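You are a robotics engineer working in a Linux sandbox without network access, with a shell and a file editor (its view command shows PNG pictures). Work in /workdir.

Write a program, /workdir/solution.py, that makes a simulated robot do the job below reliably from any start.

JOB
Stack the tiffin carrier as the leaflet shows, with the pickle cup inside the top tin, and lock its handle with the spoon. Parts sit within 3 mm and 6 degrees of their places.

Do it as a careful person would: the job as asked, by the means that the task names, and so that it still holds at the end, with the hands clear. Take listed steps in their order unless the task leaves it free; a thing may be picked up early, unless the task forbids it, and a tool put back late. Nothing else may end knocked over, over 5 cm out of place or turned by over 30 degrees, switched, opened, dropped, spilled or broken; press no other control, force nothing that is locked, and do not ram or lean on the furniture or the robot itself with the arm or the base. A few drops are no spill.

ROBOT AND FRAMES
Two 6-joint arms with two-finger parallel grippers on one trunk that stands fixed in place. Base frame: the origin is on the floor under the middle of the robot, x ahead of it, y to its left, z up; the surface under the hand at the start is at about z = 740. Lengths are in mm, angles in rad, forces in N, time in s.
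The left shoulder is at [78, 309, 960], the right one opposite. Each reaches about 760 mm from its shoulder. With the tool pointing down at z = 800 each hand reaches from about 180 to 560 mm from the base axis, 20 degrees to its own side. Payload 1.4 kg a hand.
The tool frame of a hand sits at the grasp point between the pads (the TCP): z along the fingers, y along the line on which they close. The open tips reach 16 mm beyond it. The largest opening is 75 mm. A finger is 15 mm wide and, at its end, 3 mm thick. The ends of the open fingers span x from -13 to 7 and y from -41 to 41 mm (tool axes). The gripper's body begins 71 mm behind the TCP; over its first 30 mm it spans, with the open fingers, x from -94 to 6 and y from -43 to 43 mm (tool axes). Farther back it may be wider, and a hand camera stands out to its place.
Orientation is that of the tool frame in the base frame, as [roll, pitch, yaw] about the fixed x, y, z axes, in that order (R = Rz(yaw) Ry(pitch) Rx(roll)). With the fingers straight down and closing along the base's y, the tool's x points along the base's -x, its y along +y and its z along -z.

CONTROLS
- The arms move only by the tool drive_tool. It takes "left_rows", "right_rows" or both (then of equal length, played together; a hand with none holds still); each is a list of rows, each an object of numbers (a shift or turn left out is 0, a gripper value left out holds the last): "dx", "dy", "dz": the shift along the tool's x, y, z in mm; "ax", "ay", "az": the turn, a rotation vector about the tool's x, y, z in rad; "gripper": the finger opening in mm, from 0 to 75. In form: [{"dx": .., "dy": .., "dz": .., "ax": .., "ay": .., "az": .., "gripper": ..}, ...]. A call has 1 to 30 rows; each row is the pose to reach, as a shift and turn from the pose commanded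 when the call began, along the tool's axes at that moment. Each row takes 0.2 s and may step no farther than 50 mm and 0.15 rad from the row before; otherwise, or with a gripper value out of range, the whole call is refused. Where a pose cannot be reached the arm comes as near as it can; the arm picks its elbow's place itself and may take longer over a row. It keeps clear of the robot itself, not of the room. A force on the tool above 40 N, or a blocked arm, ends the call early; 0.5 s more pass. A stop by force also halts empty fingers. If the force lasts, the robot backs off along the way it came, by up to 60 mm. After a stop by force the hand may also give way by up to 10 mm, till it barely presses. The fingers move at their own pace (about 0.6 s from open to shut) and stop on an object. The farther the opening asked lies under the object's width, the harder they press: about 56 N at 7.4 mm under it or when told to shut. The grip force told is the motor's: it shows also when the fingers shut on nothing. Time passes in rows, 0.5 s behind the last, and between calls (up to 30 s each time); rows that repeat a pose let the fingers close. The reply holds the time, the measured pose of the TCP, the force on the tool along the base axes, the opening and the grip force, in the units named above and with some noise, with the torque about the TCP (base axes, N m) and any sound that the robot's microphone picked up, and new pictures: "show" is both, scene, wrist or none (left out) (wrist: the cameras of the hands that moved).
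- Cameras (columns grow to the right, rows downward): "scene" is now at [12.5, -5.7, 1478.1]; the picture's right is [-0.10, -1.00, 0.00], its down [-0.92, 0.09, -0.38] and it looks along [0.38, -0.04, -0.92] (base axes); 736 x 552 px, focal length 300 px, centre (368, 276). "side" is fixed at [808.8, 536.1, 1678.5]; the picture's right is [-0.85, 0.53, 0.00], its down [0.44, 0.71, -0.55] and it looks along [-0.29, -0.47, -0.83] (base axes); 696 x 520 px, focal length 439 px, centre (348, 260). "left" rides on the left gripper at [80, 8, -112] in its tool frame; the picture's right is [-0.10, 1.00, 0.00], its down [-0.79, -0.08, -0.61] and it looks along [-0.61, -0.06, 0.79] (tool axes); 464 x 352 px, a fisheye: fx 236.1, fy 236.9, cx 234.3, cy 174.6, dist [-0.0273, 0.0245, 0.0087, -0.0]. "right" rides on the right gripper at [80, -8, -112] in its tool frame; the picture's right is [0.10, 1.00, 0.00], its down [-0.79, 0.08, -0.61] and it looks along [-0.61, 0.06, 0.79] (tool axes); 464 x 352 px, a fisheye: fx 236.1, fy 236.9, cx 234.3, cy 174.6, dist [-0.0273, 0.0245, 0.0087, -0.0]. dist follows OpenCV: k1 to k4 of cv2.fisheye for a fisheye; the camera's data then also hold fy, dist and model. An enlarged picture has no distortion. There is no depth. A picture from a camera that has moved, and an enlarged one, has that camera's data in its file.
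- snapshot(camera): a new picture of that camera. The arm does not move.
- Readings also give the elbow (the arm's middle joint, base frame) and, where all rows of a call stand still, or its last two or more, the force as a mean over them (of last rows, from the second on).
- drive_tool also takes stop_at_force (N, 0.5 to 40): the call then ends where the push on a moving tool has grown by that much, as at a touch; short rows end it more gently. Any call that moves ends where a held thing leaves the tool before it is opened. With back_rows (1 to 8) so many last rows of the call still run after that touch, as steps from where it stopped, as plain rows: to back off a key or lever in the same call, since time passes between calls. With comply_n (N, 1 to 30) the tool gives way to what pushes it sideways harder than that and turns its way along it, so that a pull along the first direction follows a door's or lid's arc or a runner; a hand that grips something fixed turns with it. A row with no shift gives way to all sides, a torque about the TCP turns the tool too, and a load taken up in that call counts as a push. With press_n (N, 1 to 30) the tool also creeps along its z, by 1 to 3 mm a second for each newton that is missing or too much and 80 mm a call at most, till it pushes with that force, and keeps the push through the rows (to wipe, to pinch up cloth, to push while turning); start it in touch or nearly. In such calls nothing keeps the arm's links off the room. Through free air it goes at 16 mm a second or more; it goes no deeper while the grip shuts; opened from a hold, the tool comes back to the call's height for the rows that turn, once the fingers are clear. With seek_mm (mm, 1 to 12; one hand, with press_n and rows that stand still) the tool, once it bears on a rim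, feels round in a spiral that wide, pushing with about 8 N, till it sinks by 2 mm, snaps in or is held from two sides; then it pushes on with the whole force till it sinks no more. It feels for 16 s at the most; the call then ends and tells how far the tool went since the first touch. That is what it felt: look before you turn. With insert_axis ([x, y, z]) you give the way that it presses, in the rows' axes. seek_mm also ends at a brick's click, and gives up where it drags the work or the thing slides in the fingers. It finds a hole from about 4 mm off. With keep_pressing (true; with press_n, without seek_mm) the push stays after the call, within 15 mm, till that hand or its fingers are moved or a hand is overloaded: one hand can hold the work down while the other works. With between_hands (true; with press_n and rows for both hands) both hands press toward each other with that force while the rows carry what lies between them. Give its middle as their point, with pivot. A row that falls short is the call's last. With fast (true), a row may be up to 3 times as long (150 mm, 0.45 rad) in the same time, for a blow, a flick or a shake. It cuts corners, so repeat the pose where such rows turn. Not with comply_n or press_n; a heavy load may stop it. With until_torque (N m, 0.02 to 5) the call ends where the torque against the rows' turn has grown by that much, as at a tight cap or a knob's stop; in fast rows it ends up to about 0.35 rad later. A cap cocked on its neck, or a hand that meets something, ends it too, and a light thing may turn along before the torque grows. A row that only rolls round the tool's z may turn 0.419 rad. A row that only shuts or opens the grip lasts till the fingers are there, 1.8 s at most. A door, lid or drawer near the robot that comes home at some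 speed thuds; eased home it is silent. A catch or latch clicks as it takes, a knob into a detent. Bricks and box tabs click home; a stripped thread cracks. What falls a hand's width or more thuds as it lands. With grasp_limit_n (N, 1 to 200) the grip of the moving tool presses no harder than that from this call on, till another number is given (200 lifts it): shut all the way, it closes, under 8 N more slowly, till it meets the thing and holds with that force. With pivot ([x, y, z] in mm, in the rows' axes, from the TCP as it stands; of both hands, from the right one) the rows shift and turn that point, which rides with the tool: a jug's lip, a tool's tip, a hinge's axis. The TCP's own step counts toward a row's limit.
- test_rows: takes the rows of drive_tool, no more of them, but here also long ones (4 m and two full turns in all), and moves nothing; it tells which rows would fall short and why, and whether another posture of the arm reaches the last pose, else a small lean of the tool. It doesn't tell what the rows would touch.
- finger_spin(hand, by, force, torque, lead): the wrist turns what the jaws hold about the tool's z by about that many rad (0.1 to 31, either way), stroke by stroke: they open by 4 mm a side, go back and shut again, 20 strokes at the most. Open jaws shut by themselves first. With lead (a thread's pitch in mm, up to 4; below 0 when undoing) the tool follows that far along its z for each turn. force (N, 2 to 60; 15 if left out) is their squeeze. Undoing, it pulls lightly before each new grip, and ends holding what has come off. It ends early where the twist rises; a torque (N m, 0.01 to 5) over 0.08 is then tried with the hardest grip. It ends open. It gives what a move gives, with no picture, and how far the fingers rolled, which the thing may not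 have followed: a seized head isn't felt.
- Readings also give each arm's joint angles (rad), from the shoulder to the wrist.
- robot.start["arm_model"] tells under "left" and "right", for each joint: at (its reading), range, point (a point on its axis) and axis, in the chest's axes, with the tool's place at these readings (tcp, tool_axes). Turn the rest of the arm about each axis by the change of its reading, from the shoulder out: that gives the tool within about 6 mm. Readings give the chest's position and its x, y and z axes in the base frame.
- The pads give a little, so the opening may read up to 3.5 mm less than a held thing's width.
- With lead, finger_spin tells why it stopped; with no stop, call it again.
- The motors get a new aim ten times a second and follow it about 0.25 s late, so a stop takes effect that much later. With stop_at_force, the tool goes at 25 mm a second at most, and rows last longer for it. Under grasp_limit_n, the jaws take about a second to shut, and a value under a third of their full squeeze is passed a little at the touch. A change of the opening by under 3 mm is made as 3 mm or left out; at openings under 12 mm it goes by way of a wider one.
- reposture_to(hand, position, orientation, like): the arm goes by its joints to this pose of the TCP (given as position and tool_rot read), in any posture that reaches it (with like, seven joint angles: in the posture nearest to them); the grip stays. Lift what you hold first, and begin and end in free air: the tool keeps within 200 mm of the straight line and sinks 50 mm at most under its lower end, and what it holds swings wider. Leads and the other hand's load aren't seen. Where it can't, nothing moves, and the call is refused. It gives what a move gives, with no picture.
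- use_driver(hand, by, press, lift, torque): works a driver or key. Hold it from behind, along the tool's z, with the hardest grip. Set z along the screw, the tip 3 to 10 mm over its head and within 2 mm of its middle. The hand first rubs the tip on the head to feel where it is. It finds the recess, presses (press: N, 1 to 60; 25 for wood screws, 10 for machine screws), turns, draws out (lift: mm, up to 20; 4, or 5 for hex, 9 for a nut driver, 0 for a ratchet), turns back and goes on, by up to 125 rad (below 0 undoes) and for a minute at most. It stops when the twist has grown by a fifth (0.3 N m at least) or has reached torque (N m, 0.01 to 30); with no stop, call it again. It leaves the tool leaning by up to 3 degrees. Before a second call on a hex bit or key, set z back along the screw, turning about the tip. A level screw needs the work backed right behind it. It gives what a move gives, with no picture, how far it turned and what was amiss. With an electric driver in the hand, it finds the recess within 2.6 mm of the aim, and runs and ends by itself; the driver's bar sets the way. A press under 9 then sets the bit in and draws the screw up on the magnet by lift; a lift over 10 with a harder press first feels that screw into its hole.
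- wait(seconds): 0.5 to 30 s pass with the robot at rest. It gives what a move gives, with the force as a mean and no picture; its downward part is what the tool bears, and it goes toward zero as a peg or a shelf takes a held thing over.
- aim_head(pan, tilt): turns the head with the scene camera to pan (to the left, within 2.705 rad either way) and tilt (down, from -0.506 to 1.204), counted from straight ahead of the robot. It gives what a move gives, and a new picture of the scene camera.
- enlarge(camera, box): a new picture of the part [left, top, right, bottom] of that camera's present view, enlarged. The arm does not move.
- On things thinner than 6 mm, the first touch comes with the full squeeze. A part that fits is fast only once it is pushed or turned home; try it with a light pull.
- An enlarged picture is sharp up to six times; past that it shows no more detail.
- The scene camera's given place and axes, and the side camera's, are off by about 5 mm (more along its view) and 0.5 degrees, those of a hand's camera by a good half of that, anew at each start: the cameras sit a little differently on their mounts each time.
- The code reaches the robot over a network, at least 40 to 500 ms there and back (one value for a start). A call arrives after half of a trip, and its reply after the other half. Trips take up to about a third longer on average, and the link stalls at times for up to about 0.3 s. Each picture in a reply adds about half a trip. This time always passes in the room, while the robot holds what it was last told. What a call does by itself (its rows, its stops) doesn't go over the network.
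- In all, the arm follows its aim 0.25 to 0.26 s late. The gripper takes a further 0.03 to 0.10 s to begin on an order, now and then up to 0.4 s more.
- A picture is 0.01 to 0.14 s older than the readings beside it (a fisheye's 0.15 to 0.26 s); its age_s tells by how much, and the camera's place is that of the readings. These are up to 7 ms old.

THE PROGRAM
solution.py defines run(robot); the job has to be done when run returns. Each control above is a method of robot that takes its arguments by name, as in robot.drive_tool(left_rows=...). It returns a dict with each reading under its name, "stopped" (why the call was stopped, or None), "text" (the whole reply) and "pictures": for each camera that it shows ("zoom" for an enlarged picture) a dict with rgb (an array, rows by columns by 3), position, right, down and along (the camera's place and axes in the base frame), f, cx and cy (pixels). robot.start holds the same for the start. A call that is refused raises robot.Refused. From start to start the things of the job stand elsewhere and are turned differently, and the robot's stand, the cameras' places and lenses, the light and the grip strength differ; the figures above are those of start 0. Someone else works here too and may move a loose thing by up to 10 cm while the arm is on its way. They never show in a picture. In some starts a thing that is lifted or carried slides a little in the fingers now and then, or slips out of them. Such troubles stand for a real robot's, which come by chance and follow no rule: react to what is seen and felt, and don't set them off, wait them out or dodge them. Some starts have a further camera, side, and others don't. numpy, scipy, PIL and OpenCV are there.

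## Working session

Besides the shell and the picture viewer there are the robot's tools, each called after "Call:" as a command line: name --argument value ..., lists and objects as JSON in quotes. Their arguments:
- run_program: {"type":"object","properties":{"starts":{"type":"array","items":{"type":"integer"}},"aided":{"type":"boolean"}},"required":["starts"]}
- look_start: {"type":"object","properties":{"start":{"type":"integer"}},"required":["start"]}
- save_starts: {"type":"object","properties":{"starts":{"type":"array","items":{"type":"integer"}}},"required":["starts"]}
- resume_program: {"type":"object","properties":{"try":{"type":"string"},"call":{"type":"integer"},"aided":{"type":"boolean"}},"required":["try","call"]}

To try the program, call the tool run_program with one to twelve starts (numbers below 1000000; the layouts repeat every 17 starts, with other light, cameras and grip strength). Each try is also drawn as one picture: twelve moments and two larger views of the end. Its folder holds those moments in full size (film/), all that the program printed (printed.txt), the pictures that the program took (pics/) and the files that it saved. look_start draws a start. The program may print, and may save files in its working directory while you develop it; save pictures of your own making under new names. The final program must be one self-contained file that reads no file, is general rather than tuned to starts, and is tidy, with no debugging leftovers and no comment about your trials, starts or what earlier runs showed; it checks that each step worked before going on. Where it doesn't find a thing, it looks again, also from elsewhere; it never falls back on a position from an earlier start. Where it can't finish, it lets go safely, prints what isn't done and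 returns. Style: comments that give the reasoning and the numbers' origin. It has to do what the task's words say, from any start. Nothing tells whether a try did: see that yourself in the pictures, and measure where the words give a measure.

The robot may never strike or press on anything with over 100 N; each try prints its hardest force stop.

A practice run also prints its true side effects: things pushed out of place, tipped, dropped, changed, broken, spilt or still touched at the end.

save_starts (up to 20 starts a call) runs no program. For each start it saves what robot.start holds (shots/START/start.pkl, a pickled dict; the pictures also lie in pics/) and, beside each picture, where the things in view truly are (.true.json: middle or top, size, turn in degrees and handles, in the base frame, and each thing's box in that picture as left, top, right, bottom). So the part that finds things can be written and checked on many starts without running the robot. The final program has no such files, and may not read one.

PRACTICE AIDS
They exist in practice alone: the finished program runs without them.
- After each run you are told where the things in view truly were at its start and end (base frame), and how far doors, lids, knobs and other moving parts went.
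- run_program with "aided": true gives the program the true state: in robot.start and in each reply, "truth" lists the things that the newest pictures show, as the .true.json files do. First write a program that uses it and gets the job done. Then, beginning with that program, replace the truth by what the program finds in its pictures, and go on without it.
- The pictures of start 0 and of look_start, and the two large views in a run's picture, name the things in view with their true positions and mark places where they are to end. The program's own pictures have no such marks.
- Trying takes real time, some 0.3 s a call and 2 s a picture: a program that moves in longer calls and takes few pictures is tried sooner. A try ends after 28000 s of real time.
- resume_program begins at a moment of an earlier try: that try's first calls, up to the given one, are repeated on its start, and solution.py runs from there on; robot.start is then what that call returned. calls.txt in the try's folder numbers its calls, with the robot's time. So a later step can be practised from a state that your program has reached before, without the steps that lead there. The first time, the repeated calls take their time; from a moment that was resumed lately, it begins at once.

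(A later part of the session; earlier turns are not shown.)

```bash
cd /workdir && cp -r src bak/src_run048 && ls; wc -l src/*; cat mk.sh
```

```text
bak
dev
exp
mk.sh
pics
runs
shots
solution.py
src
start0
tools
var
view
   185 src/10_geom.py
   606 src/20_vision.py
   365 src/30_plan.py
   236 src/40_arm.py
   338 src/50_bench.py
   691 src/60_job.py
  2421 total
#!/bin/bash
# mk.sh [extra dev files]: solution.py = src + dev hooks (+extras); mk.sh final: src only
cd /workdir
if [ "$1" = final ]; then cat src/*.py > solution.py; else cat src/*.py dev/hooks.py "$@" > solution.py; fi
python3 -c "import solution"
```

```bash
cd /workdir && cat src/60_job.py | head -520
```

```text
# --------------------------------------------------------------------- job

# Ways to a goal are lists of stops: a shift from it, in its axes laid level, and the mm allowed.
ON_TO_TABLE = [(48 * Z, np.inf), (14 * Z, 2.5)]

# Held by its shank, the spoon goes in till the fingers near the handle, 49 mm short of home.
# Its tip comes over the handle's end 102 mm before that, and to the first post 91 mm before.
THREADED = pose((49, 0, 1.2), ON_REST[:3, :3])  # from its seat, in the middle of the window
THREADING = [(149 * X + 6 * Z, np.inf), (110 * X + 4 * Z, 1.5), (98 * X + 3 * Z, 1.5),
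             (95 * X, 0.7), (84 * X, 1.3), (65 * X, 1.8), (33 * X, 2.5), (0 * X, 2.5)]
# In the frame's axes, where the left hand looks on meanwhile: so that it hides nothing from the
# head, and sees the shank against the table, from 50 degrees further round.
WITNESS = pose((-62, 43, 318), tool_axes(-20 * DEG, 36 * DEG, 40 * DEG))
# With its bowl level the spoon stands on an edge of its shank, and would roll 15 degrees to a
# flat. So it is left just short of level, leaning on the windows' sides.
LEANING = rot(2.7 * DEG * X)
CUP_SQUEEZE = 20  # N; the thin cup would give under the full grip


def way_down(kind, z):
    """The way to a seat at height z in the frame."""
    clear = POST_TOP - z  # how high the part must be held to pass over the posts
    if kind == "lid":
        # It passes the posts by under 2 mm, so it comes in between them from the far side,
        # where its round edge finds the gap. Its plug is 18 mm deep, and tight for the last 8.
        return [(62 * Y + 48 * Z, np.inf), (26 * Y + 26 * Z, 2.0), (23 * Z, 1.0), (12 * Z, 2.5)]
    if kind == "tin":
        # Its foot passes the posts' tips, and then its lugs, 29 mm up, take them. A tip may
        # catch there, so that step is too short to wedge it.
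        stops = [(clear + 28, np.inf), (clear + 6, 0.9), (clear - 23, 1.2), (clear - 34, 1.3),
                 *[(height, 2.0) for height in np.arange(clear - 80, 25, -50)], (9, 1.5)]
    elif kind == "cup":  # no seat centres it, so it is steered till it stands
        stops = [(clear + 12, np.inf), (50, 2.0), (22, 1.5), (5, 1.2), (-1.5, 0.7)]
    else:
        stops = [(clear + 28, np.inf), (clear + 5, 0.8), (clear - 8, 1.8), (6, 1.8)]
    return [(height * Z, slack) for height, slack in stops]


def in_base_axes(stops, goal):
    return [(rot(Z * yaw_of(goal)) @ shift, slack) for shift, slack in stops]


class Move:
    """One way to bring a part to a goal, and what it costs; its stops are in the base axes."""

    def __init__(self, cost=np.inf, part=None, hand=None, grasp=None, goal=None):
        self.cost, self.part, self.hand, self.grasp, self.goal = cost, part, hand, grasp, goal
        self.stops, self.stacking = ON_TO_TABLE, False

    @property
    def lift(self):
        """How far the part is first raised; one that sits badly goes back to its first stop."""
        if self.stacking and self.part.distance(self.goal) < 40:
            return Z * (self.stops[0][0][2] + self.goal[2, 3] - self.part.place[2, 3])
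        # The heavy frame sags.
        return Z * (48 if self.part.kind == "frame" else 32) + self.part.out_from_plate

    def adapt(self, roll, slide):
        """Lets the spoon keep an unforeseen roll in the fingers, and slides these along it."""
        self.goal, self.grasp = rolled(self.goal, roll), copy.copy(self.grasp)
        self.grasp.tool = pose(slide * X, rot(-roll * X)) @ self.grasp.tool
        return self.grasp

    def has_route(self, solids):
        tool = self.grasp.tool
        return route(self.hand, shifted(self.part.place @ tool, self.lift),
                     shifted(self.goal @ tool, self.stops[0][0]),
                     laden_balls(self.grasp.width, self.part.kind, inv(tool)), solids) is not None


def cheapest(moves):
    return min(moves, key=lambda move: move.cost, default=Move())


class Job:
    def __init__(self, robot):
        self.rig = Rig(robot)
        self.arms = self.rig.arms
        self.bench = Bench(self.rig)
        self.site = None
        self.repeats = 0  # of the last touch on this part: pressing a lid, levelling the spoon
        self.tried = []  # the grasps used on this layer; a retry rather takes another

    # Planning

    def arrivals(self, kind, goal, solids, stops):
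        """For each hand and family of grasps: (cost, grasp) for setting a part down at goal."""
        entry = np.array([shift for shift, _ in stops])
        watched = shifted(goal, entry[1])
        # The share of its edges that the gripper may well hide from the head camera.
        bearable = {"lid": 0.55, "cup": 1.0}.get(kind, 0.4)

        def further_cost(hand, grasp):
            tool = watched @ grasp.tool
            bodies = [apply(tool, body) for body in gripper_bodies(grasp.width)]
            drawn = Drawn(kind, watched, self.bench.plan.view, bodies + link_bodies(hand, tool))
            hidden = (1 - len(drawn.pixels) / drawn.total) / bearable
            return grasp.cost + hidden**4 if hidden < 1.25 else np.inf

        return {(hand, family): found for hand in self.arms for family, found
                in best_by_family(hand, kind, goal, solids, entry, further_cost).items()}

    def direct_moves(self, part, goal, arrivals, solids):
        """The moves to goal in a single grasp, best first."""
        moves = []
        for hand in self.arms:
            for family, (cost, grasp) in best_by_family(hand, part.kind, part.place, solids).items():
                if (hand, family) in arrivals:
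                    more, twin = arrivals[hand, family]
                    more += 1.5 * self.tried.count((part.kind, hand, family))
                    moves.append(Move(cost + more, part, hand, grasp,
                                      goal @ twin.tool @ inv(grasp.tool)))
        return sorted(moves, key=lambda move: move.cost)

    def move_aside(self, part, site, onward):
        """The best move to a free spot; onward(place) is the cost of going on from there."""
        bench = self.bench
        solids = bench.solids(part)
        hands = [hand for hand in self.arms if best_by_family(hand, part.kind, part.place, solids)]

        def awkwardness(spot):  # an arm is most at ease about 330 mm ahead of its foot
            return min((norm(spot - ARM_FOOT[hand] * [1, 0.8, 0] - [330, 0, TABLE])
                        for hand in hands), default=0)

        spots, best = [], Move()
        for spot in sorted(bench.free_spots(part, site), key=awkwardness):
            if len(spots) >= 8 or best.cost < 4 + 2 * len(spots):
                break
            if all(norm(spot - other) > 60 for other in spots):
                spots.append(spot)
                for yaw in [0] if part.kind in ROUND else np.arange(-180, 0, 30) * DEG:
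                    goal = level(spot, yaw) @ (OFF_REST if part.kind == "spoon" else np.eye(4))
                    arrivals = self.arrivals(part.kind, goal, solids, ON_TO_TABLE)
                    move = cheapest(self.direct_moves(part, goal, arrivals, solids))
                    if move.cost < best.cost:
                        move.cost += onward(goal)
                    if move.cost < best.cost and move.has_route(solids):
                        best = move
        return best

    def move_toward(self, part, goal, stops):
        """The move to goal, or to a spot where the part can be taken anew if that is easier."""
        solids, stacking = self.bench.solids(part), stops is not ON_TO_TABLE
        stops = in_base_axes(stops, goal)
        arrivals = self.arrivals(part.kind, goal, solids, stops)
        direct = Move()
        for move in self.direct_moves(part, goal, arrivals, solids)[:12]:
            move.stops, move.stacking = stops, stacking
            if move.has_route(solids):
                direct = move
                break
        if direct.cost < 10:
            return direct
        detour = self.move_aside(part, goal, lambda place: 3 + cheapest(self.direct_moves(
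            Part(part.kind, place), goal, arrivals, solids)).cost)
        return cheapest([direct, detour])

    def blockers(self, site):
        """Loose parts so near the site that the frame, or later the hand, would lack room."""
        room = {"tin": 150, "lid": 140, "cup": 125, "handle": 165, "spoon": 0}
        return [part for part in self.bench.loose if part.distance(site) < room[part.kind]]

    def choose_site(self):
        """Where to stack: in reach of both hands, with the posts square to the head's sight.

        The camera judges depth worst, and that way the posts' tapered tips forgive the most.
        """
        bench = self.bench
        spoons = bench.parts_of("spoon")
        fixed = bench.fixtures + [solid for spoon in spoons
                                  for solid in part_solids("spoon", spoon.place)]

        def cost(site):
            x, y, _ = foot = site[:3, 3]
            low = min(solid.distance(foot + Z * 15) for solid in fixed)
            high = min(solid.distance(foot + Z * 200) for solid in bench.fixtures)
            reach = np.hypot(x - 60, abs(y) + 300)  # of the farther arm
            return ((max(reach - 410, 0) / 22) ** 2 + (max(350 - x, 0) / 20) ** 2
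                    + (max(110 - low, 0) / 27) ** 4 + (max(200 - high, 0) / 15) ** 2
                    + 2.5 * len(self.blockers(site)))

        def spoon_cost(site, spoon):
            """Of fetching it from between the robot's plate and the stack, with room to spare."""
            site = shifted(site, -12 * X)
            solids = [plate_moved(10)] + [solid for kind, z in [("frame", 0), *LAYERS]
                                          for solid in part_solids(kind, shifted(site, Z * z))]
            goal = site @ SPOON_SEAT @ THREADED
            arrivals = self.arrivals("spoon", goal, solids, in_base_axes(THREADING, goal))
            return min(cheapest(self.direct_moves(spoon, goal, arrivals, solids)).cost, 40)

        best, least = None, np.inf
        for site in sorted((bench.facing_head(np.array([x, y, TABLE]))
                            for x in range(320, 500, 10) for y in range(-140, 141, 10)), key=cost):
            if cost(site) < least - 2:  # no way with the spoon costs less than that
                total = cost(site) + sum(spoon_cost(site, spoon) for spoon in spoons)
                if total < least:
                    best, least = site, total
        return best

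    # Looking

    def edge_on(self, arm, part):
        """Whether a strong lean has brought the hand's camera down to the plane of the rim."""
        sight = self.rig.camera(arm.hand)[:3, 3] - apply(part.place, Z[None] * HEIGHT["tin"])[0]
        return part.kind == "tin" and unit(sight) @ part.place[:3, 2] < np.sin(13 * DEG)

    def sight_part(self, arm, part, span):
        """Learns from the hand's camera where the tool truly is against a standing part."""
        if self.edge_on(arm, part):
            return
        hiding = arm.bodies(fingers_only=True)
        if arm.load:  # it hides the part's top only as far as it stands above that
            body, top = Part(arm.load.kind, arm.tool @ arm.load.in_hand).body, part.body[:, 2].max()
            if body[:, 2].max() > top:
                hiding.append(np.maximum(body, (-np.inf, -np.inf, top)))
        view = self.rig.enlarged(arm.hand, part.body, span / 2 + 4)
        model, spread, turn = self.bench.model(part, close=True), FREE, 8 * DEG
        # From right above, these show their turn less well than they did at the first look.
        if span < 20 and model in ("frame", "spoon"):
            spread, turn = spreads(10, 6, 0.5, 0.5), 0
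        elif span < 20 and model in ("handle", "spoon on table"):
            spread, turn = spreads(10, 6, 2, 3), 3 * DEG
        may_have_fallen = span > 20 and model == "spoon on table"
        fit = (locate_rolled if may_have_fallen else locate)(
            model, part.place, view, span, spread, turn, self.bench.hiders(part), hiding)
        if not (fit.good and arm.seen_at(part.place @ inv(fit.place) @ arm.tool)):
            if not (may_have_fallen and fit.good and fit.share > 0.65):
                raise Setback(f"the {part.kind} isn't where it was")
            part.place = fit.place  # it lies higher, tipped or rolled

    def sight_load(self, arm):
        """Learns from the hand's camera how the load sits in the fingers."""
        load = arm.load
        if not arm.holds:
            raise Setback(f"the {load.kind} has slipped out")
        part = Part(load.kind, arm.tool @ load.in_hand)
        # The cup and the spoon show well only against the table, so they are taken to sit as gripped.
        if part.kind not in ("cup", "spoon") and not self.edge_on(arm, part):
            view = self.rig.enlarged(arm.hand, part.body, 10)
            fit = locate(part.kind, part.place, view, 14, turn=14 * DEG,
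                         bodies=arm.bodies(fingers_only=True))
            if fit.good and (fit.share > 0.7 or apart(fit.place, part.place) < 8):
                load.in_hand = inv(arm.tool) @ fit.place

    def watch(self, arm, arrived, stacking):
        """Learns where the load truly is, and the frame if stacking.

        On arrival the tool may be some centimetres off; after that it strays but little.
        """
        load, bench = arm.load, self.bench
        span, spread = (32, spreads(20, 6, 4, 5)) if arrived else (10, spreads(10, 2.5, 1.5, 3))
        # The head camera judges the height and tilt of small parts poorly. Past the cup and the
        # handle, the hand's own camera sees the stack; the spoon has the other hand as a witness.
        by_hand = stacking and load.kind in ("cup", "handle")
        witnessed = stacking and load.kind == "spoon"
        if arrived or by_hand:
            self.sight_load(arm)
        if by_hand:
            self.sight_part(arm, bench.stack[-1], span)
            if load.kind == "cup":
                return
            spread = spreads(10, 0.8, 0.4, 5)
        part = Part(load.kind, arm.tool @ load.in_hand)
        points = np.vstack([part.body, bench.frame.body]) if stacking else part.body
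        view = self.rig.enlarged("scene", points, span)
        riders = [apply(inv(part.place), body) for body in arm.bodies()]
        # With a post behind the hand, a search for the frame's turn would go astray.
        fit = locate(bench.model(part), part.place, view, span, spread,
                     0 if part.kind == "frame" else 9 * DEG, riders + bench.hiders(part))
        sure = fit.good
        if witnessed and fit.share > 0.5:  # two views make up for how little each shows
            fit = self.witness(fit.place, view, riders, arrived)
            sure = fit.share > 0.5
            if not sure and not arrived and apart(fit.place, part.place) < 2.5:
                return  # a post may hide it from the witness; the head has it where it should be
        if not (sure and arm.seen_at(fit.place @ inv(load.in_hand))):
            if arrived:
                raise Setback(f"the {load.kind} isn't seen in the hand")
            self.watch(arm, True, stacking)  # it may have slid in the fingers
        elif stacking:
            hands = [body for each in self.arms.values() for body in each.bodies()]
            fit = locate("frame", bench.frame.place, view, 8, spreads(4, 0.01, 0.001, 0.6), 0,
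                         bench.hiders(bench.frame), hands + [Part(load.kind, fit.place).body])
            if fit.share > 0.6 and fit.seen > 0.15:
                bench.frame.place = fit.place
            elif arrived and fit.share < 0.4:
                raise Setback("the frame isn't where it was")

    def post_witness(self):
        """Brings the left hand's camera to the stack, and learns its pose from the handle."""
        arm, bench = self.arms["left"], self.bench
        # It steps back along its sight from an upright right hand, to keep 45 mm off that wrist.
        upright = max(1 - self.arms["right"].load.grasp.lean / (20 * DEG), 0)
        post = bench.frame.place @ shifted(WITNESS, upright * np.array([-30, 10, 30]))
        arm.travel(post, bench.solids(), 75)
        self.sight_part(arm, bench.stack[-1], 40)
        arm.glide(post)
        self.sight_part(arm, bench.stack[-1], 12)

    def witness(self, place, head_view, riders, unsure):
        """The spoon's pose by the head's view and the left hand's together."""
        spoon = Part("spoon", place)
        bodies = [apply(place, body) for body in riders + self.bench.hiders(spoon)]
        view = self.rig.enlarged("left", spoon.body, 25 if unsure else 12)
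        fingers = self.arms["left"].bodies(fingers_only=True)
        sights = [("spoon", head_view, bodies), ("spoon shank", view, bodies + fingers)]
        return triangulate(place, sights, 16 if unsure else 6,
                           spreads(20, 10, 5, 5, roll=6 if unsure else 0.05))

    # Handling

    def park(self, arm):
        """Takes the arm out of the head camera's sight, but not beyond the table's edge."""
        side = np.sign(ARM_FOOT[arm.hand][1])
        edge = abs(self.bench.table[3 if side > 0 else 2])
        swing = side * np.arcsin(np.clip((edge - 335) / 304, 0.2, 0.9))
        tool = pose(ARM_FOOT[arm.hand] + rot(Z * swing) @ (200, 0, 30), tool_axes(swing, 0))
        if apart(arm.tool, tool) > 25:
            arm.travel(tool, self.bench.solids())

    def close_on(self, move, squeeze=200):
        """Comes down on the part by the hand's camera, and grips it."""
        arm, part, grasp = self.arms[move.hand], move.part, move.grasp
        self.tried.append((part.kind, move.hand, grasp.family))
        expected = part.place
        arm.travel(expected @ grasp.tool @ grasp.way_in[0], self.bench.solids(), grasp.opening)
        self.bench.forget(part)  # whatever happens now, it will have to be looked for anew
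        landmark = part.kind == "cup" and self.bench.tin_round(part) or part
        self.sight_part(arm, landmark, 36)
        if self.bench.model(part, close=True) == "spoon on table":
            grasp = move.adapt(roll_of(part.place) - roll_of(expected), self.bench.past_block(part))
        _, over, around = part.place @ grasp.tool @ grasp.way_in
        for stop, slack in ((over, 2.0), (around, 1.2)):
            arm.way_out, reading = arm.reading, arm.reading_for(stop)
            if apart(reading, off_plate(reading[None], arm.opening)[0]) > 3 * slack:
                raise Setback("the robot's plate is in the way")
            for _ in range(5):
                arm.glide(stop, slack=slack, loose=0 * Z)
                self.sight_part(arm, landmark, 10)
                if apart(arm.tool, stop) < 1.3 * slack:
                    break
            if apart(arm.tool, stop) > 3.5 * slack:
                raise Setback(f"the fingers don't get round the {part.kind}")
        arm.grip(0, grasp_limit_n=squeeze)
        if not grasp.width / 2 < arm.opening < grasp.width + 4:
            arm.grip(grasp.opening)
            raise Setback(f"the fingers missed the {part.kind}")
        arm.load, arm.way_out = Load(part.kind, grasp, part.place, arm.reading_for(around)), None
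        # What the tool was off its mark stays, save along the line on which the fingers close.
        arm.load.in_hand = shifted(arm.load.in_hand, (inv(arm.tool) @ around)[:3, 3] * [1, 0, 1])
        return arm

    def guide(self, arm, goal, stops, stacking):
        """Brings the load through its stops, looking and correcting at each.

        goal() is asked anew after each look, for the frame may be nudged on the way.
        """
        load, frame = arm.load, self.bench.frame
        stood, end = frame.place, goal()
        # What counts is the end that goes in first, across the way that it goes.
        spoon = load.kind == "spoon"
        lead, way = pose(-100 * X * spoon), end[:3, 0] if spoon else Z
        for index, (shift, slack) in enumerate(stops):
            for _ in range(6):
                arm.glide(shifted(end, shift) @ inv(load.in_hand), 7,
                          slack * (1 - 0.35 * spoon), way)
                self.watch(arm, False, stacking)
                end = goal()
                miss = apart(arm.tool @ load.in_hand @ lead, shifted(end, shift) @ lead, way)
                # Once it is lined up, a wide miss means that it is caught, and mustn't be forced.
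                caught = index > 0 and miss > 5.5 or frame.distance(stood) > 9
                if miss < 1.3 * slack or caught:
                    break
            if miss > 3 * slack or caught:
                raise Setback(f"the {load.kind} doesn't line up with its place")

    def carry(self, move):
        """Takes the part to its goal and lets it go there."""
        kind, stacking, goal = move.part.kind, move.stacking, self.bench.with_frame(move.goal)
        arm = self.close_on(move, CUP_SQUEEZE if kind == "cup" else 200)
        lifted = shifted(arm.tool, move.lift)
        if move.lift[0]:  # first out of its rest's notches
            arm.glide(shifted(arm.tool, 11 * Z))
        arm.glide(lifted)
        self.sight_load(arm)
        outside = shifted(move.goal, move.stops[0][0]) @ inv(arm.load.in_hand)
        arm.travel(outside, self.bench.solids(move.part))
        if kind == "spoon" and stacking:
            self.thread(arm, move, outside)
            return
        self.watch(arm, True, stacking)
        self.guide(arm, goal, move.stops[1:], stacking)
        if move.stops[-1][0][2] > 0:  # the soft arm aims a little too low, so that it surely stands
            arm.glide(shifted(goal(), -2.5 * Z) @ inv(arm.load.in_hand), stride=4)
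        if stacking and kind == "lid":
            self.press_lid(arm)
        self.let_go(arm, outside)
        if not stacking:
            move.part.place = move.goal
            if kind != "frame":
                self.bench.loose.append(move.part)

    def thread(self, arm, move, outside):
        """Puts the spoon through the first window, and tips it till it all but hangs there."""
        goal = self.bench.with_frame(move.goal)
        self.post_witness()
        for tries_left in (2, 1, 0):  # backing off is far safer than putting it back on its rest
            try:
                self.watch(arm, True, False)
                # By the head alone, the tip may be some mm nearer to the handle than it seems.
                before = move.stops[1][0] + 6 * move.goal[:3, 0]
                arm.glide(shifted(goal(), before) @ inv(arm.load.in_hand))
                arm.way_out = arm.reading_for(outside)
                self.watch(arm, True, True)
                self.guide(arm, goal, move.stops[1:], True)
                break
            except Setback as setback:
                if not (tries_left and arm.holds and arm.aim_is_sure):
                    raise
                print("Trying again:", setback)
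                arm.back_out()
        window = self.bench.frame.place @ pose((POST_X, 0, SILL + WINDOW / 2))
        arm.load.origin = arm.way_out = None
        arm.glide(window @ pose(0 * Z, rot(12 * DEG * Y)) @ inv(window) @ arm.tool, 7)
        self.let_go(arm)

    def centre_cup(self, cup):
        """Shifts the cup to the middle of its tin, just off the floor."""
        goal, solids = matched("cup", self.bench.seat(), cup.place), self.bench.solids()
        if len(self.tried) > 1:  # what one shift has left over, the next would leave too
            goal = shifted(goal, 0.4 * offset(cup.place, goal)[0] * [1, 1, 0])

        def further_cost(hand, grasp):
            return grasp.cost + strain(hand, (goal @ grasp.tool @ grasp.way_in)[None],
                                       gripper_balls(grasp.opening), solids)[0]

        move = cheapest(
            Move(cost + 1.5 * self.tried.count(("cup", hand, family)), cup, hand, grasp, goal)
            for hand in self.arms for family, (cost, grasp)
            in best_by_family(hand, "cup", cup.place, solids, None, further_cost).items())
        if move.part is None:
            raise Setback("the fingers have no room round the cup")
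        arm = self.close_on(move, CUP_SQUEEZE)
        arm.glide(shifted(arm.tool, 6 * Z))
        self.guide(arm, self.bench.with_frame(goal), way_down("cup", 0)[-2:], True)
        self.let_go(arm, shifted(arm.tool, 80 * Z))

    def press_lid(self, arm):
        """A lid takes up to 25 N; the joints' friction may add to that, so a retry is harder."""
        self.repeats += 1
        arm.load.origin = None  # pulling it out now would lift the tin with it
        arm.press_down(27 if self.repeats == 1 else 35)

    def let_go(self, arm, away=None):
        grasp, arm.load = arm.load.grasp, None
        arm.grip(grasp.opening)
        arm.glide(shifted(arm.tool @ grasp.way_in[1], 8 * Z), 15)
        if away is not None and away[2, 3] > arm.tool[2, 3]:
            arm.glide(away, 20)

    # The steps

    def prepare(self):
        for arm in self.arms.values():
            sure = arm.measure_mount()
            self.park(arm)
            if not sure:
                arm.measure_mount()
        self.bench.first_survey()
        for kind in ("spoon", "handle", "cup"):  # they bear on the site
            self.search(kind)
        self.site = self.choose_site()

    def set_out_frame(self):
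        """One move toward having the frame stand on the site; tells if it already does."""
        site, frame = self.site, self.bench.frame
        shift, turn = offset(site, frame.place)
        if norm(shift) < 20 and norm(turn) < 12 * DEG:
            return True
        moves = [self.move_aside(part, site, lambda place: 0) for part in self.blockers(site)]
        move = cheapest(moves or [self.move_toward(frame, site, ON_TO_TABLE)])
        if move.part is None:
            raise Setback("no way to move the frame into reach")
        self.carry(move)
        return False

    def search(self, kind):
        """The loose parts of a kind. The hands look for any that the head can't see."""
        bench = self.bench
        bench.find_loose()
        for hand, y in (("right", -40), ("left", 190), ("right", -300), ("left", 450)):
            if not bench.parts_of(kind):
                arm = self.arms[hand]
                arm.travel(pose((255, y, 985), tool_axes(0, -10 * DEG)), bench.solids(), 75)
                # The readings leave the camera some degrees off; a known part tells by how much.
                known = [part for part in bench.loose + (bench.stack[-1:] or [bench.frame])
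                         if part.kind != "cup"]
                for part in sorted(known, key=lambda part: part.distance(arm.tool))[:3]:
                    with contextlib.suppress(Setback):
                        self.sight_part(arm, part, 36)
                        break
                bench.find_under(hand, kind)
                self.park(arm)
        return bench.parts_of(kind)

    def add_layer(self, tried):
        """One move toward having the next layer seated; tells if it already is."""
        bench = self.bench
        kind, z = LAYERS[len(bench.layers)]
        top = bench.next_layer() if tried else None
        if top and bench.accept(top):
            self.repeats, self.tried = 0, []
            return True
        if top and kind == "cup":
            self.centre_cup(top)
            return False
        if tried and not top and bench.cup_has_slid():
            return False
```

```bash
cd /workdir; sed -n 520,700p src/60_job.py
```

```text
            return False
        parts = [top] if top else self.search(kind)
        if not top and not bench.layers and not self.set_out_frame():
            return False
        seat, stops = bench.seat(), way_down(kind, z)
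        move = cheapest(self.move_toward(part, seat, stops) for part in parts)
        if move.part is None:
            raise Setback(f"no {kind} is in view and in reach")
        if top and kind == "lid" and top.place[2, 3] < seat[2, 3] + 11 and tilt_of(top.place) < 5 * DEG:
            arm = self.close_on(move)  # it is in the tin, but not home
            self.press_lid(arm)
            self.let_go(arm, shifted(arm.tool, seat[:3, :3] @ stops[0][0]))
        else:
            self.carry(move)
        return False

    def lock(self, tried):
        """One move toward having the spoon through both posts; tells if it already is."""
        bench = self.bench
        spoon, seat = tried and bench.spoon_in_posts(), bench.spoon_seat()
        if not spoon:
            bench.loose = []  # its place is taken anew, against the stack that now stands by it
            move = cheapest(self.move_toward(spoon, seat @ THREADED, THREADING)
                            for spoon in self.search("spoon"))
            if move.part is None:
                raise Setback("the spoon isn't in view and in reach")
            self.carry(move)
            return False
        lie = inv(seat) @ spoon.place
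        move = cheapest(Move(cost, spoon, "right", grasp, seat) for cost, grasp in best_by_family(
            "right", "bowl", spoon.place, bench.solids(), None, own_cost).values())
        # The windows leave it 1.3 mm of play to each side, which counts toward the 3 mm allowed.
        if abs(lie[0, 3]) < 1.6 and abs(lie[1, 3]) < 2.2 and norm(lie[1:3, 0]) < 2.5 * DEG:
            if abs(roll_of(lie)) < 4.4 * DEG:
                return True
            self.repeats += 1
            if self.repeats > 7 or move.part is None:
                print("The handle is locked, but the spoon's bowl isn't level.")
                return True
        if move.part:
            self.slide_home(move)
        elif lie[0, 3] > 25:
            self.roll_spoon(spoon)
        else:
            raise Setback("the spoon's bowl isn't in reach")
        return False

    def roll_spoon(self, spoon):
        """Takes the hanging spoon by its neck, and rolls it toward where its bowl can be pinched."""
        wrong = roll_of(spoon.place) - roll_of(THREADED)
        turn = np.clip(-wrong, -35 * DEG, 35 * DEG)
        grasp = Grasp("spoon", "neck", 42 * X, 9, np.pi, 20 * DEG, 0, wrong + turn / 2, (4.5, 22))
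        move = Move(0, spoon, "right", grasp, rolled(spoon.place, turn))
        arm = self.close_on(move)
        arm.load.origin = None
        arm.glide(move.goal @ inv(arm.load.in_hand))
        self.let_go(arm)

    def slide_home(self, move):
        """Steers the spoon into the second post, pinching its bowl so lightly that it pivots."""
        arm, seat = self.close_on(move, 8), self.bench.spoon_seat
        arm.load.origin = None
        post = POST_X - SPOON_SEAT[0, 3]

        def lying():
            return inv(seat()) @ arm.tool @ arm.load.in_hand

        # Laid level, it no longer tips the handle, and shows to the left hand under the arch.
        arm.glide(seat() @ pose(lying()[0, 3] * X, LEANING) @ inv(arm.load.in_hand), 7)
        self.post_witness()
        self.watch(arm, True, True)
        roll = roll_of(lying())  # kept as it is: between the fingers it shows poorly
        sill, home = 0.0, -1.3  # the opening fingers draw it back by that much

        def goal():
            """It rides on the first sill like a lever, so each look tells how high that is."""
            nonlocal sill
            here = lying()
            sill = (sill + np.clip(here[2, 3] + here[2, 0] * (post - here[0, 3]), -1.5, 2)) / 2
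            return (seat() @ pose((post, 0, sill), rot(Y * (1 - sill) / (2 * POST_X)))
                    @ pose(-post * X, rot(roll * X)))

        # Its tip meets the second window 23 mm short of home.
        stops = (47, 2.2), (29, 0.8), (16, 1.6), (home, 1.6)
        self.guide(arm, goal, [(short * seat()[:3, 0], slack) for short, slack in stops
                               if short < lying()[0, 3] + 9], True)
        for _ in range(3):
            short = lying()[0, 3] - home
            if abs(short) < 0.7:
                break
            arm.glide(shifted(arm.tool, -short * seat()[:3, 0]), slack=0.5, loose=0 * Z)
            self.watch(arm, False, True)
        # The shank meets the windows' sides when the bowl is 2.1 mm off the middle.
        across = apply(lying(), BOWL * X[None])[0, 1]
        arm.glide(shifted(arm.tool, -(3.5 + across) * seat()[:3, 1]), 2)
        self.let_go(arm)

    def recover(self):
        """Sets down whatever is held where it came from, and parks the hands, a free one first."""
        for arm in sorted(self.arms.values(), key=lambda arm: bool(arm.load)):
            load = arm.load
            if load and (load.origin is None or not arm.holds):
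                arm.load = None
                arm.grip(load.grasp.opening)
            arm.back_out()
            safe = TABLE + POST_TOP + (55 if arm.load else 25)
            if arm.tool[2, 3] < safe or not arm.aim_is_sure:
                near = bool(self.bench.frame) and self.bench.frame.distance(arm.tool) < 130
                arm.rise_to(max(safe * near, arm.tool[2, 3] + (15 if near else 45)))
            if arm.load:
                tool = load.origin @ inv(load.in_hand)
                frame = self.bench.frame if load.kind == "frame" else None
                lift = Z * 45 + Part(load.kind, load.origin).out_from_plate
                arm.travel(shifted(tool, lift), self.bench.solids(frame))
                arm.shift, arm.skew = offset(load.origin_reading, load.origin @ load.grasp.tool)
                arm.glide(shifted(tool, Z * (30 if frame else 12)), slack=1.0)
                arm.follow([arm.reading_for(shifted(tool, -Z * 2))], 5, stop_at_force=15)
                self.let_go(arm, shifted(tool, lift + 20 * Z))
                arm.rise_to(arm.tool[2, 3])
            self.park(arm)

    def achieve(self, step):
        """Repeats a step, with a new look before each move, till it finds itself done."""
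        setbacks, upset = 0, False
        for tries in range(20):
            try:
                if upset:
                    self.recover()
                    upset = False
                if tries:
                    for arm in self.arms.values():
                        self.park(arm)
                    self.bench.find_frame()
                if step(tries > 0):
                    return
            except (Setback, self.rig.robot.Refused) as setback:
                setbacks, upset = setbacks + 1, True
                if setbacks == 7:
                    raise
                print("Trying again:", setback)
        raise Setback("too many tries")

    def finish(self):
        while len(self.bench.layers) < len(LAYERS):
            self.achieve(self.add_layer)
        self.achieve(self.lock)

    def give_up(self):
        """Frees and parks the hands. What can't be put back is lowered till it stands."""
        troubles = (Setback, self.rig.robot.Refused)
        with contextlib.suppress(*troubles):
            self.recover()
        for arm in self.arms.values():
            with contextlib.suppress(*troubles):
                if arm.load:
                    down = shifted(arm.reading, Z * (TABLE - arm.tool[2, 3]))
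                    arm.follow(straight(arm.reading, down), 5, stop_at_force=12)
                    self.let_go(arm)
                self.park(arm)


def run(robot):
    job = None
    try:
        job = Job(robot)
        job.prepare()
        job.finish()
    except (Setback, robot.Refused) as setback:
        if job:
            job.give_up()
        left = [kind for kind, _ in LAYERS[len(job.bench.layers) if job else 0:]] + ["spoon"]
        print(f"Not done, as {setback}. Still to go on: {', '.join(left)}.")
```

```bash
cd /workdir && cat src/40_arm.py; ls runs | tail -14
```

```text
# ------------------------------------------------------------------- robot


class Setback(Exception):
    """A step didn't go as planned; the job looks again and tries anew."""


class Load:
    """A part in a hand: its kind, its grasp, its pose in tool axes, and how to get rid of it."""

    def __init__(self, kind, grasp, origin, reading):
        self.kind, self.grasp = kind, grasp
        self.in_hand = inv(grasp.tool)
        self.origin = origin  # where it was taken; None once it had better stay where it is
        self.origin_reading = reading


class Arm:
    """One arm: turns poses into rows, and lands where it should in spite of joint friction.

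    A pose has three forms: the aim that is commanded, the reading of the motors, and where
    the tool truly is by the last picture.
    """

    # Friction makes each joint trail its aim by about this dead band, and move in small
    # jumps. Aims that swing through the band and die away centre the joints, to about 0.5 mm
    # at the tool. The elbow swings against the shoulder, so the tool itself barely stirs.
    DEAD_BAND = np.array([3.5, 9, 7, 4, 4, 4]) / 1000
    SWINGS = np.outer([2.6, -2.2, 1.85, -1.55, 1.3, -1.1, 0.9, -0.75, 0],
                      DEAD_BAND * [1, 1, -1, 1, 1, 1])
    STIFFNESS = np.array([80, 80, 80, 10, 10, 10]) * 1000.0  # N mm per rad, from force and give

    def __init__(self, rig, hand):
        self.rig, self.hand, self.load = rig, hand, None
        self.aim, self.aim_is_sure = self.reading, True
        self.sag = np.zeros(6)  # aim less reading, by joint, with the friction centred
        self.shift, self.skew = np.zeros(3), np.zeros(3)  # true pose less reading
        self.mount = inv(self.reading) @ camera_place(rig.lenses[hand])
        self.way_out = None  # the reading to back out to, while the tool can't simply be lifted

    @property
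    def reading(self):
        reply = self.rig.reply
        return pose(reply[self.hand + "_position"],
                    Rotation.from_euler("xyz", reply[self.hand + "_tool_rot"]).as_matrix())

    @property
    def tool(self):
        return pose(self.reading[:3, 3] + self.shift, rot(self.skew) @ self.reading[:3, :3])

    @property
    def opening(self):
        return self.rig.reply[self.hand + "_opening"]

    @property
    def holds(self):
        return bool(self.load) and self.opening > self.load.grasp.width / 2

    @property
    def force(self):
        return np.array(self.rig.reply[self.hand + "_wrist_force"])

    def seen_at(self, tool):
        """Takes this as the true pose, if the readings can be that far off; tells if so."""
        shift, skew = offset(self.reading, tool)
        credible = norm(shift[:2]) < 45 and abs(shift[2]) < 33 and norm(skew) < 14 * DEG
        if credible:
            self.shift, self.skew = shift, skew
        return credible

    def reading_for(self, tool, share=1.0):
        return pose(tool[:3, 3] - share * self.shift, rot(-share * self.skew) @ tool[:3, :3])

    def bodies(self, fingers_only=False):
        bodies = [apply(self.tool, body) for body in gripper_bodies(self.opening, fingers_only)]
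        return bodies if fingers_only else bodies + link_bodies(self.hand, self.reading)

    def rows_for(self, aims):
        return [dict(zip(("dx", "dy", "dz", "ax", "ay", "az"),
                         np.r_[step[:3, 3], rotvec(step[:3, :3])].tolist()))
                for step in inv(self.aim) @ aims]

    def play(self, aims, opening=None, **options):
        """Runs through aims, a row each; returns why it ended early, or None."""
        for first in range(0, len(aims), 30):
            batch = np.array(aims[first:first + 30])
            rows = self.rows_for(batch)
            if opening is not None:
                rows[0]["gripper"] = float(opening)
            reply = self.rig.robot.drive_tool(**{self.hand + "_rows": rows}, **options)
            start, self.aim, self.rig.reply = self.aim, batch[-1], reply
            if reply["stopped"] or "out of reach" in reply["text"]:
                self.aim, self.aim_is_sure = self.reading, False
                # A stop resets the aim; where the robot shuns itself, it stays where it got to.
                short = re.search(r"row (\d+): the arm would meet.*?short by ([\d.]+)", reply["text"])
                if short and not reply["stopped"]:
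                    before, row = [start, *batch][int(short[1]) - 1:][:2]
                    length = max(norm(offset(before, row)[0]), float(short[2]), 0.1)
                    self.aim = between(row, before, float(short[2]) / length)
                return reply["stopped"] or "out of reach"
        return None

    def aims_at(self, joints):
        return off_plate(tools_at(self.hand, np.clip(joints + self.sag, JOINT_LOW, JOINT_HIGH)),
                         self.opening)

    def follow(self, readings, stride, **options):
        """Moves so that the readings follow a chain; returns why it ended early, or None."""
        joints = joints_for(self.hand, np.array([self.reading, *readings]))
        # Each joint is led by its dead band, or the tool would swerve as they set off in turn.
        rates = np.diff(joints, axis=0) * len(readings)
        aims = self.aims_at(joints[1:] + 0.9 * self.DEAD_BAND * np.clip(rates / 0.004, -1, 1))
        rows = paced(np.array([self.aim, *aims]), stride)
        return self.play(rows + rows[-1:], **options)  # the last row lets it arrive

    def insist(self, stopped):
        if stopped:
            raise Setback(f"the {self.hand} arm was stopped: {stopped}")

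    def glide(self, tool, stride=10, slack=np.inf, loose=Z):
        """A straight move of the true tool, then settling till it reads within slack."""
        goal = self.reading_for(tool)
        if apart(self.reading, goal) > 3 or slack == np.inf:
            self.insist(self.follow(straight(self.reading, goal), stride))
        joints = joints_for(self.hand, goal)
        for _ in range(3):
            if apart(self.reading, goal, loose) < slack:
                break
            self.insist(self.play(self.aims_at(joints + self.SWINGS)))
            # The limit keeps the aim from creeping on and on where the tool bears on something.
            self.sag = np.clip(self.sag + 0.5 * (joints - joints_for(self.hand, self.reading)),
                               -0.022, 0.022)

    def press_down(self, force):
        """Bears down with this force, and lets up again.

        Each joint's aim is set ahead by as much as the force bends it, so nothing pushes sideways.
        """
        joints = joints_for(self.hand, self.reading)
        heights = tools_at(self.hand, joints + 1e-4 * np.eye(7, 6))[:, 2, 3]
        give = (heights[6] - heights[:6]) / 1e-4 / self.STIFFNESS
        eased, asked = self.aim, 0.0

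        def ramp(to):
            levels = np.linspace(asked, to, int(abs(to - asked) / 2.5) + 2)[1:]
            return tools_at(self.hand,
                            joints_for(self.hand, eased) + np.outer([*levels, to, to, to], give))

        for _ in range(4):
            missing = force - self.force[2]
            if missing < 1.5 or asked > 1.3 * force or self.play(ramp(asked + 0.8 * missing)):
                break
            asked += 0.8 * missing
        self.insist(self.play(paced(np.array([self.aim, eased]), 6) + [eased] * 2))

    def back_out(self):
        way_out, self.way_out = self.way_out, None
        if way_out is not None:
            self.insist(self.follow(straight(self.reading, way_out), 10))

    def rise_to(self, height):
        """Goes straight up. After a stop the aim is uncertain, so it is set anew in free air."""
        self.glide(shifted(self.tool, Z * max(height - self.tool[2, 3], 0)))
        if not self.aim_is_sure:
            aim, reply = self.aims_at(joints_for(self.hand, self.reading))[0], self.rig.reply
            self.rig.reply = self.rig.robot.reposture_to(
                hand=self.hand, position=aim[:3, 3].tolist(),
                orientation=Rotation.from_matrix(aim[:3, :3]).as_euler("xyz").tolist(),
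                like=reply[self.hand + "_joint angles"])
            self.aim, self.aim_is_sure = aim, True

    def travel(self, tool, solids, opening=None):
        """A long move round the obstacles. The error seen at its start fades on the way."""
        if opening and abs(opening - self.opening) > 3:
            self.grip(opening)  # the robot keeps clear of itself by the opening it sets out with
        width, load = self.opening, self.load
        balls = laden_balls(width, load.kind, load.in_hand) if load else gripper_balls(width)
        chain = route(self.hand, self.tool, tool, balls, solids)
        if chain is None:
            raise Setback(f"no free way for the {self.hand} arm")
        along = effort(chain)
        shares = np.clip(1 - along / max(along[-1], 400), 0, 1)
        readings = [self.reading_for(*pair) for pair in zip(chain, shares)]
        self.shift, self.skew = self.shift * shares[-1], self.skew * shares[-1]
        self.sag *= 0.5  # much of it belongs to the posture that is left behind
        self.insist(self.follow(readings, 25 if load else 40))

    def grip(self, opening, **options):
        self.play([self.aim] * 3, opening, **options)

    def measure_mount(self):
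        """Finds where the hand's camera sits, by the open fingertips; tells if it did."""
        view = self.rig.enlarged(self.hand, apply(self.tool, corners((0, 0, -10), (5, 55, 26))), 6)
        fit = locate("fingers", self.tool, view, 14, spreads(10, 10, 0.2, 0.2), turn=0)
        if fit.share > 0.6:
            self.mount = inv(fit.place) @ view.place
        return fit.share > 0.9


class Rig:
    """The robot: its arms, its last readings, and enlarged views from its cameras."""

    def __init__(self, robot):
        self.robot, self.reply = robot, robot.start
        self.lenses = {name: robot.snapshot(camera=name)["pictures"][name]
                       for name in ("scene", *ARM_FOOT)}
        self.gains = {name: white_balance(lens) for name, lens in self.lenses.items()}
        self.arms = {hand: Arm(self, hand) for hand in ARM_FOOT}
        self.head = camera_place(self.lenses["scene"])

    def overview(self):
        reply = self.robot.snapshot(camera="scene")
        return View(reply["pictures"]["scene"], self.head, self.gains["scene"])

    def camera(self, name):
        return self.head if name == "scene" else self.arms[name].tool @ self.arms[name].mount

    def enlarged(self, name, points, margin):
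        """A view that holds the points with margin mm round them."""
        lens = self.lenses[name]
        local = apply(inv(self.camera(name)), points)
        local = (local[:, None] + margin * np.array([X, -X, Y, -Y])).reshape(-1, 3)
        if name == "scene":
            offsets = local[:, :2] / local[:, 2:]
        else:  # the fisheye's radius grows with the angle, to within a percent
            offsets = unit(local[:, :2]) * np.arctan2(norm(local[:, :2]), local[:, 2])[:, None]
        pixels = offsets * lens["f"] + [lens["cx"], lens["cy"]]
        size = np.array(lens["rgb"].shape[1::-1])
        # Undone, the fisheye's outermost columns would swamp the rest of the picture.
        border = np.array([0 if name == "scene" else 30, 0])
        low = np.clip(pixels.min(axis=0), border, size - border - 40)
        high = np.clip(pixels.max(axis=0), low + 40, size - border)
        reply = self.robot.enlarge(camera=name, box=np.r_[low, high].tolist())
        return View(reply["pictures"]["zoom"], self.camera(name), self.gains[name])
046_start132
047_start130
048_start133
048_start134
048_start135
048_start136
048_start137
048_start138
048_start139
048_start140
048_start141
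048_start142
048_start143
048_start144
```

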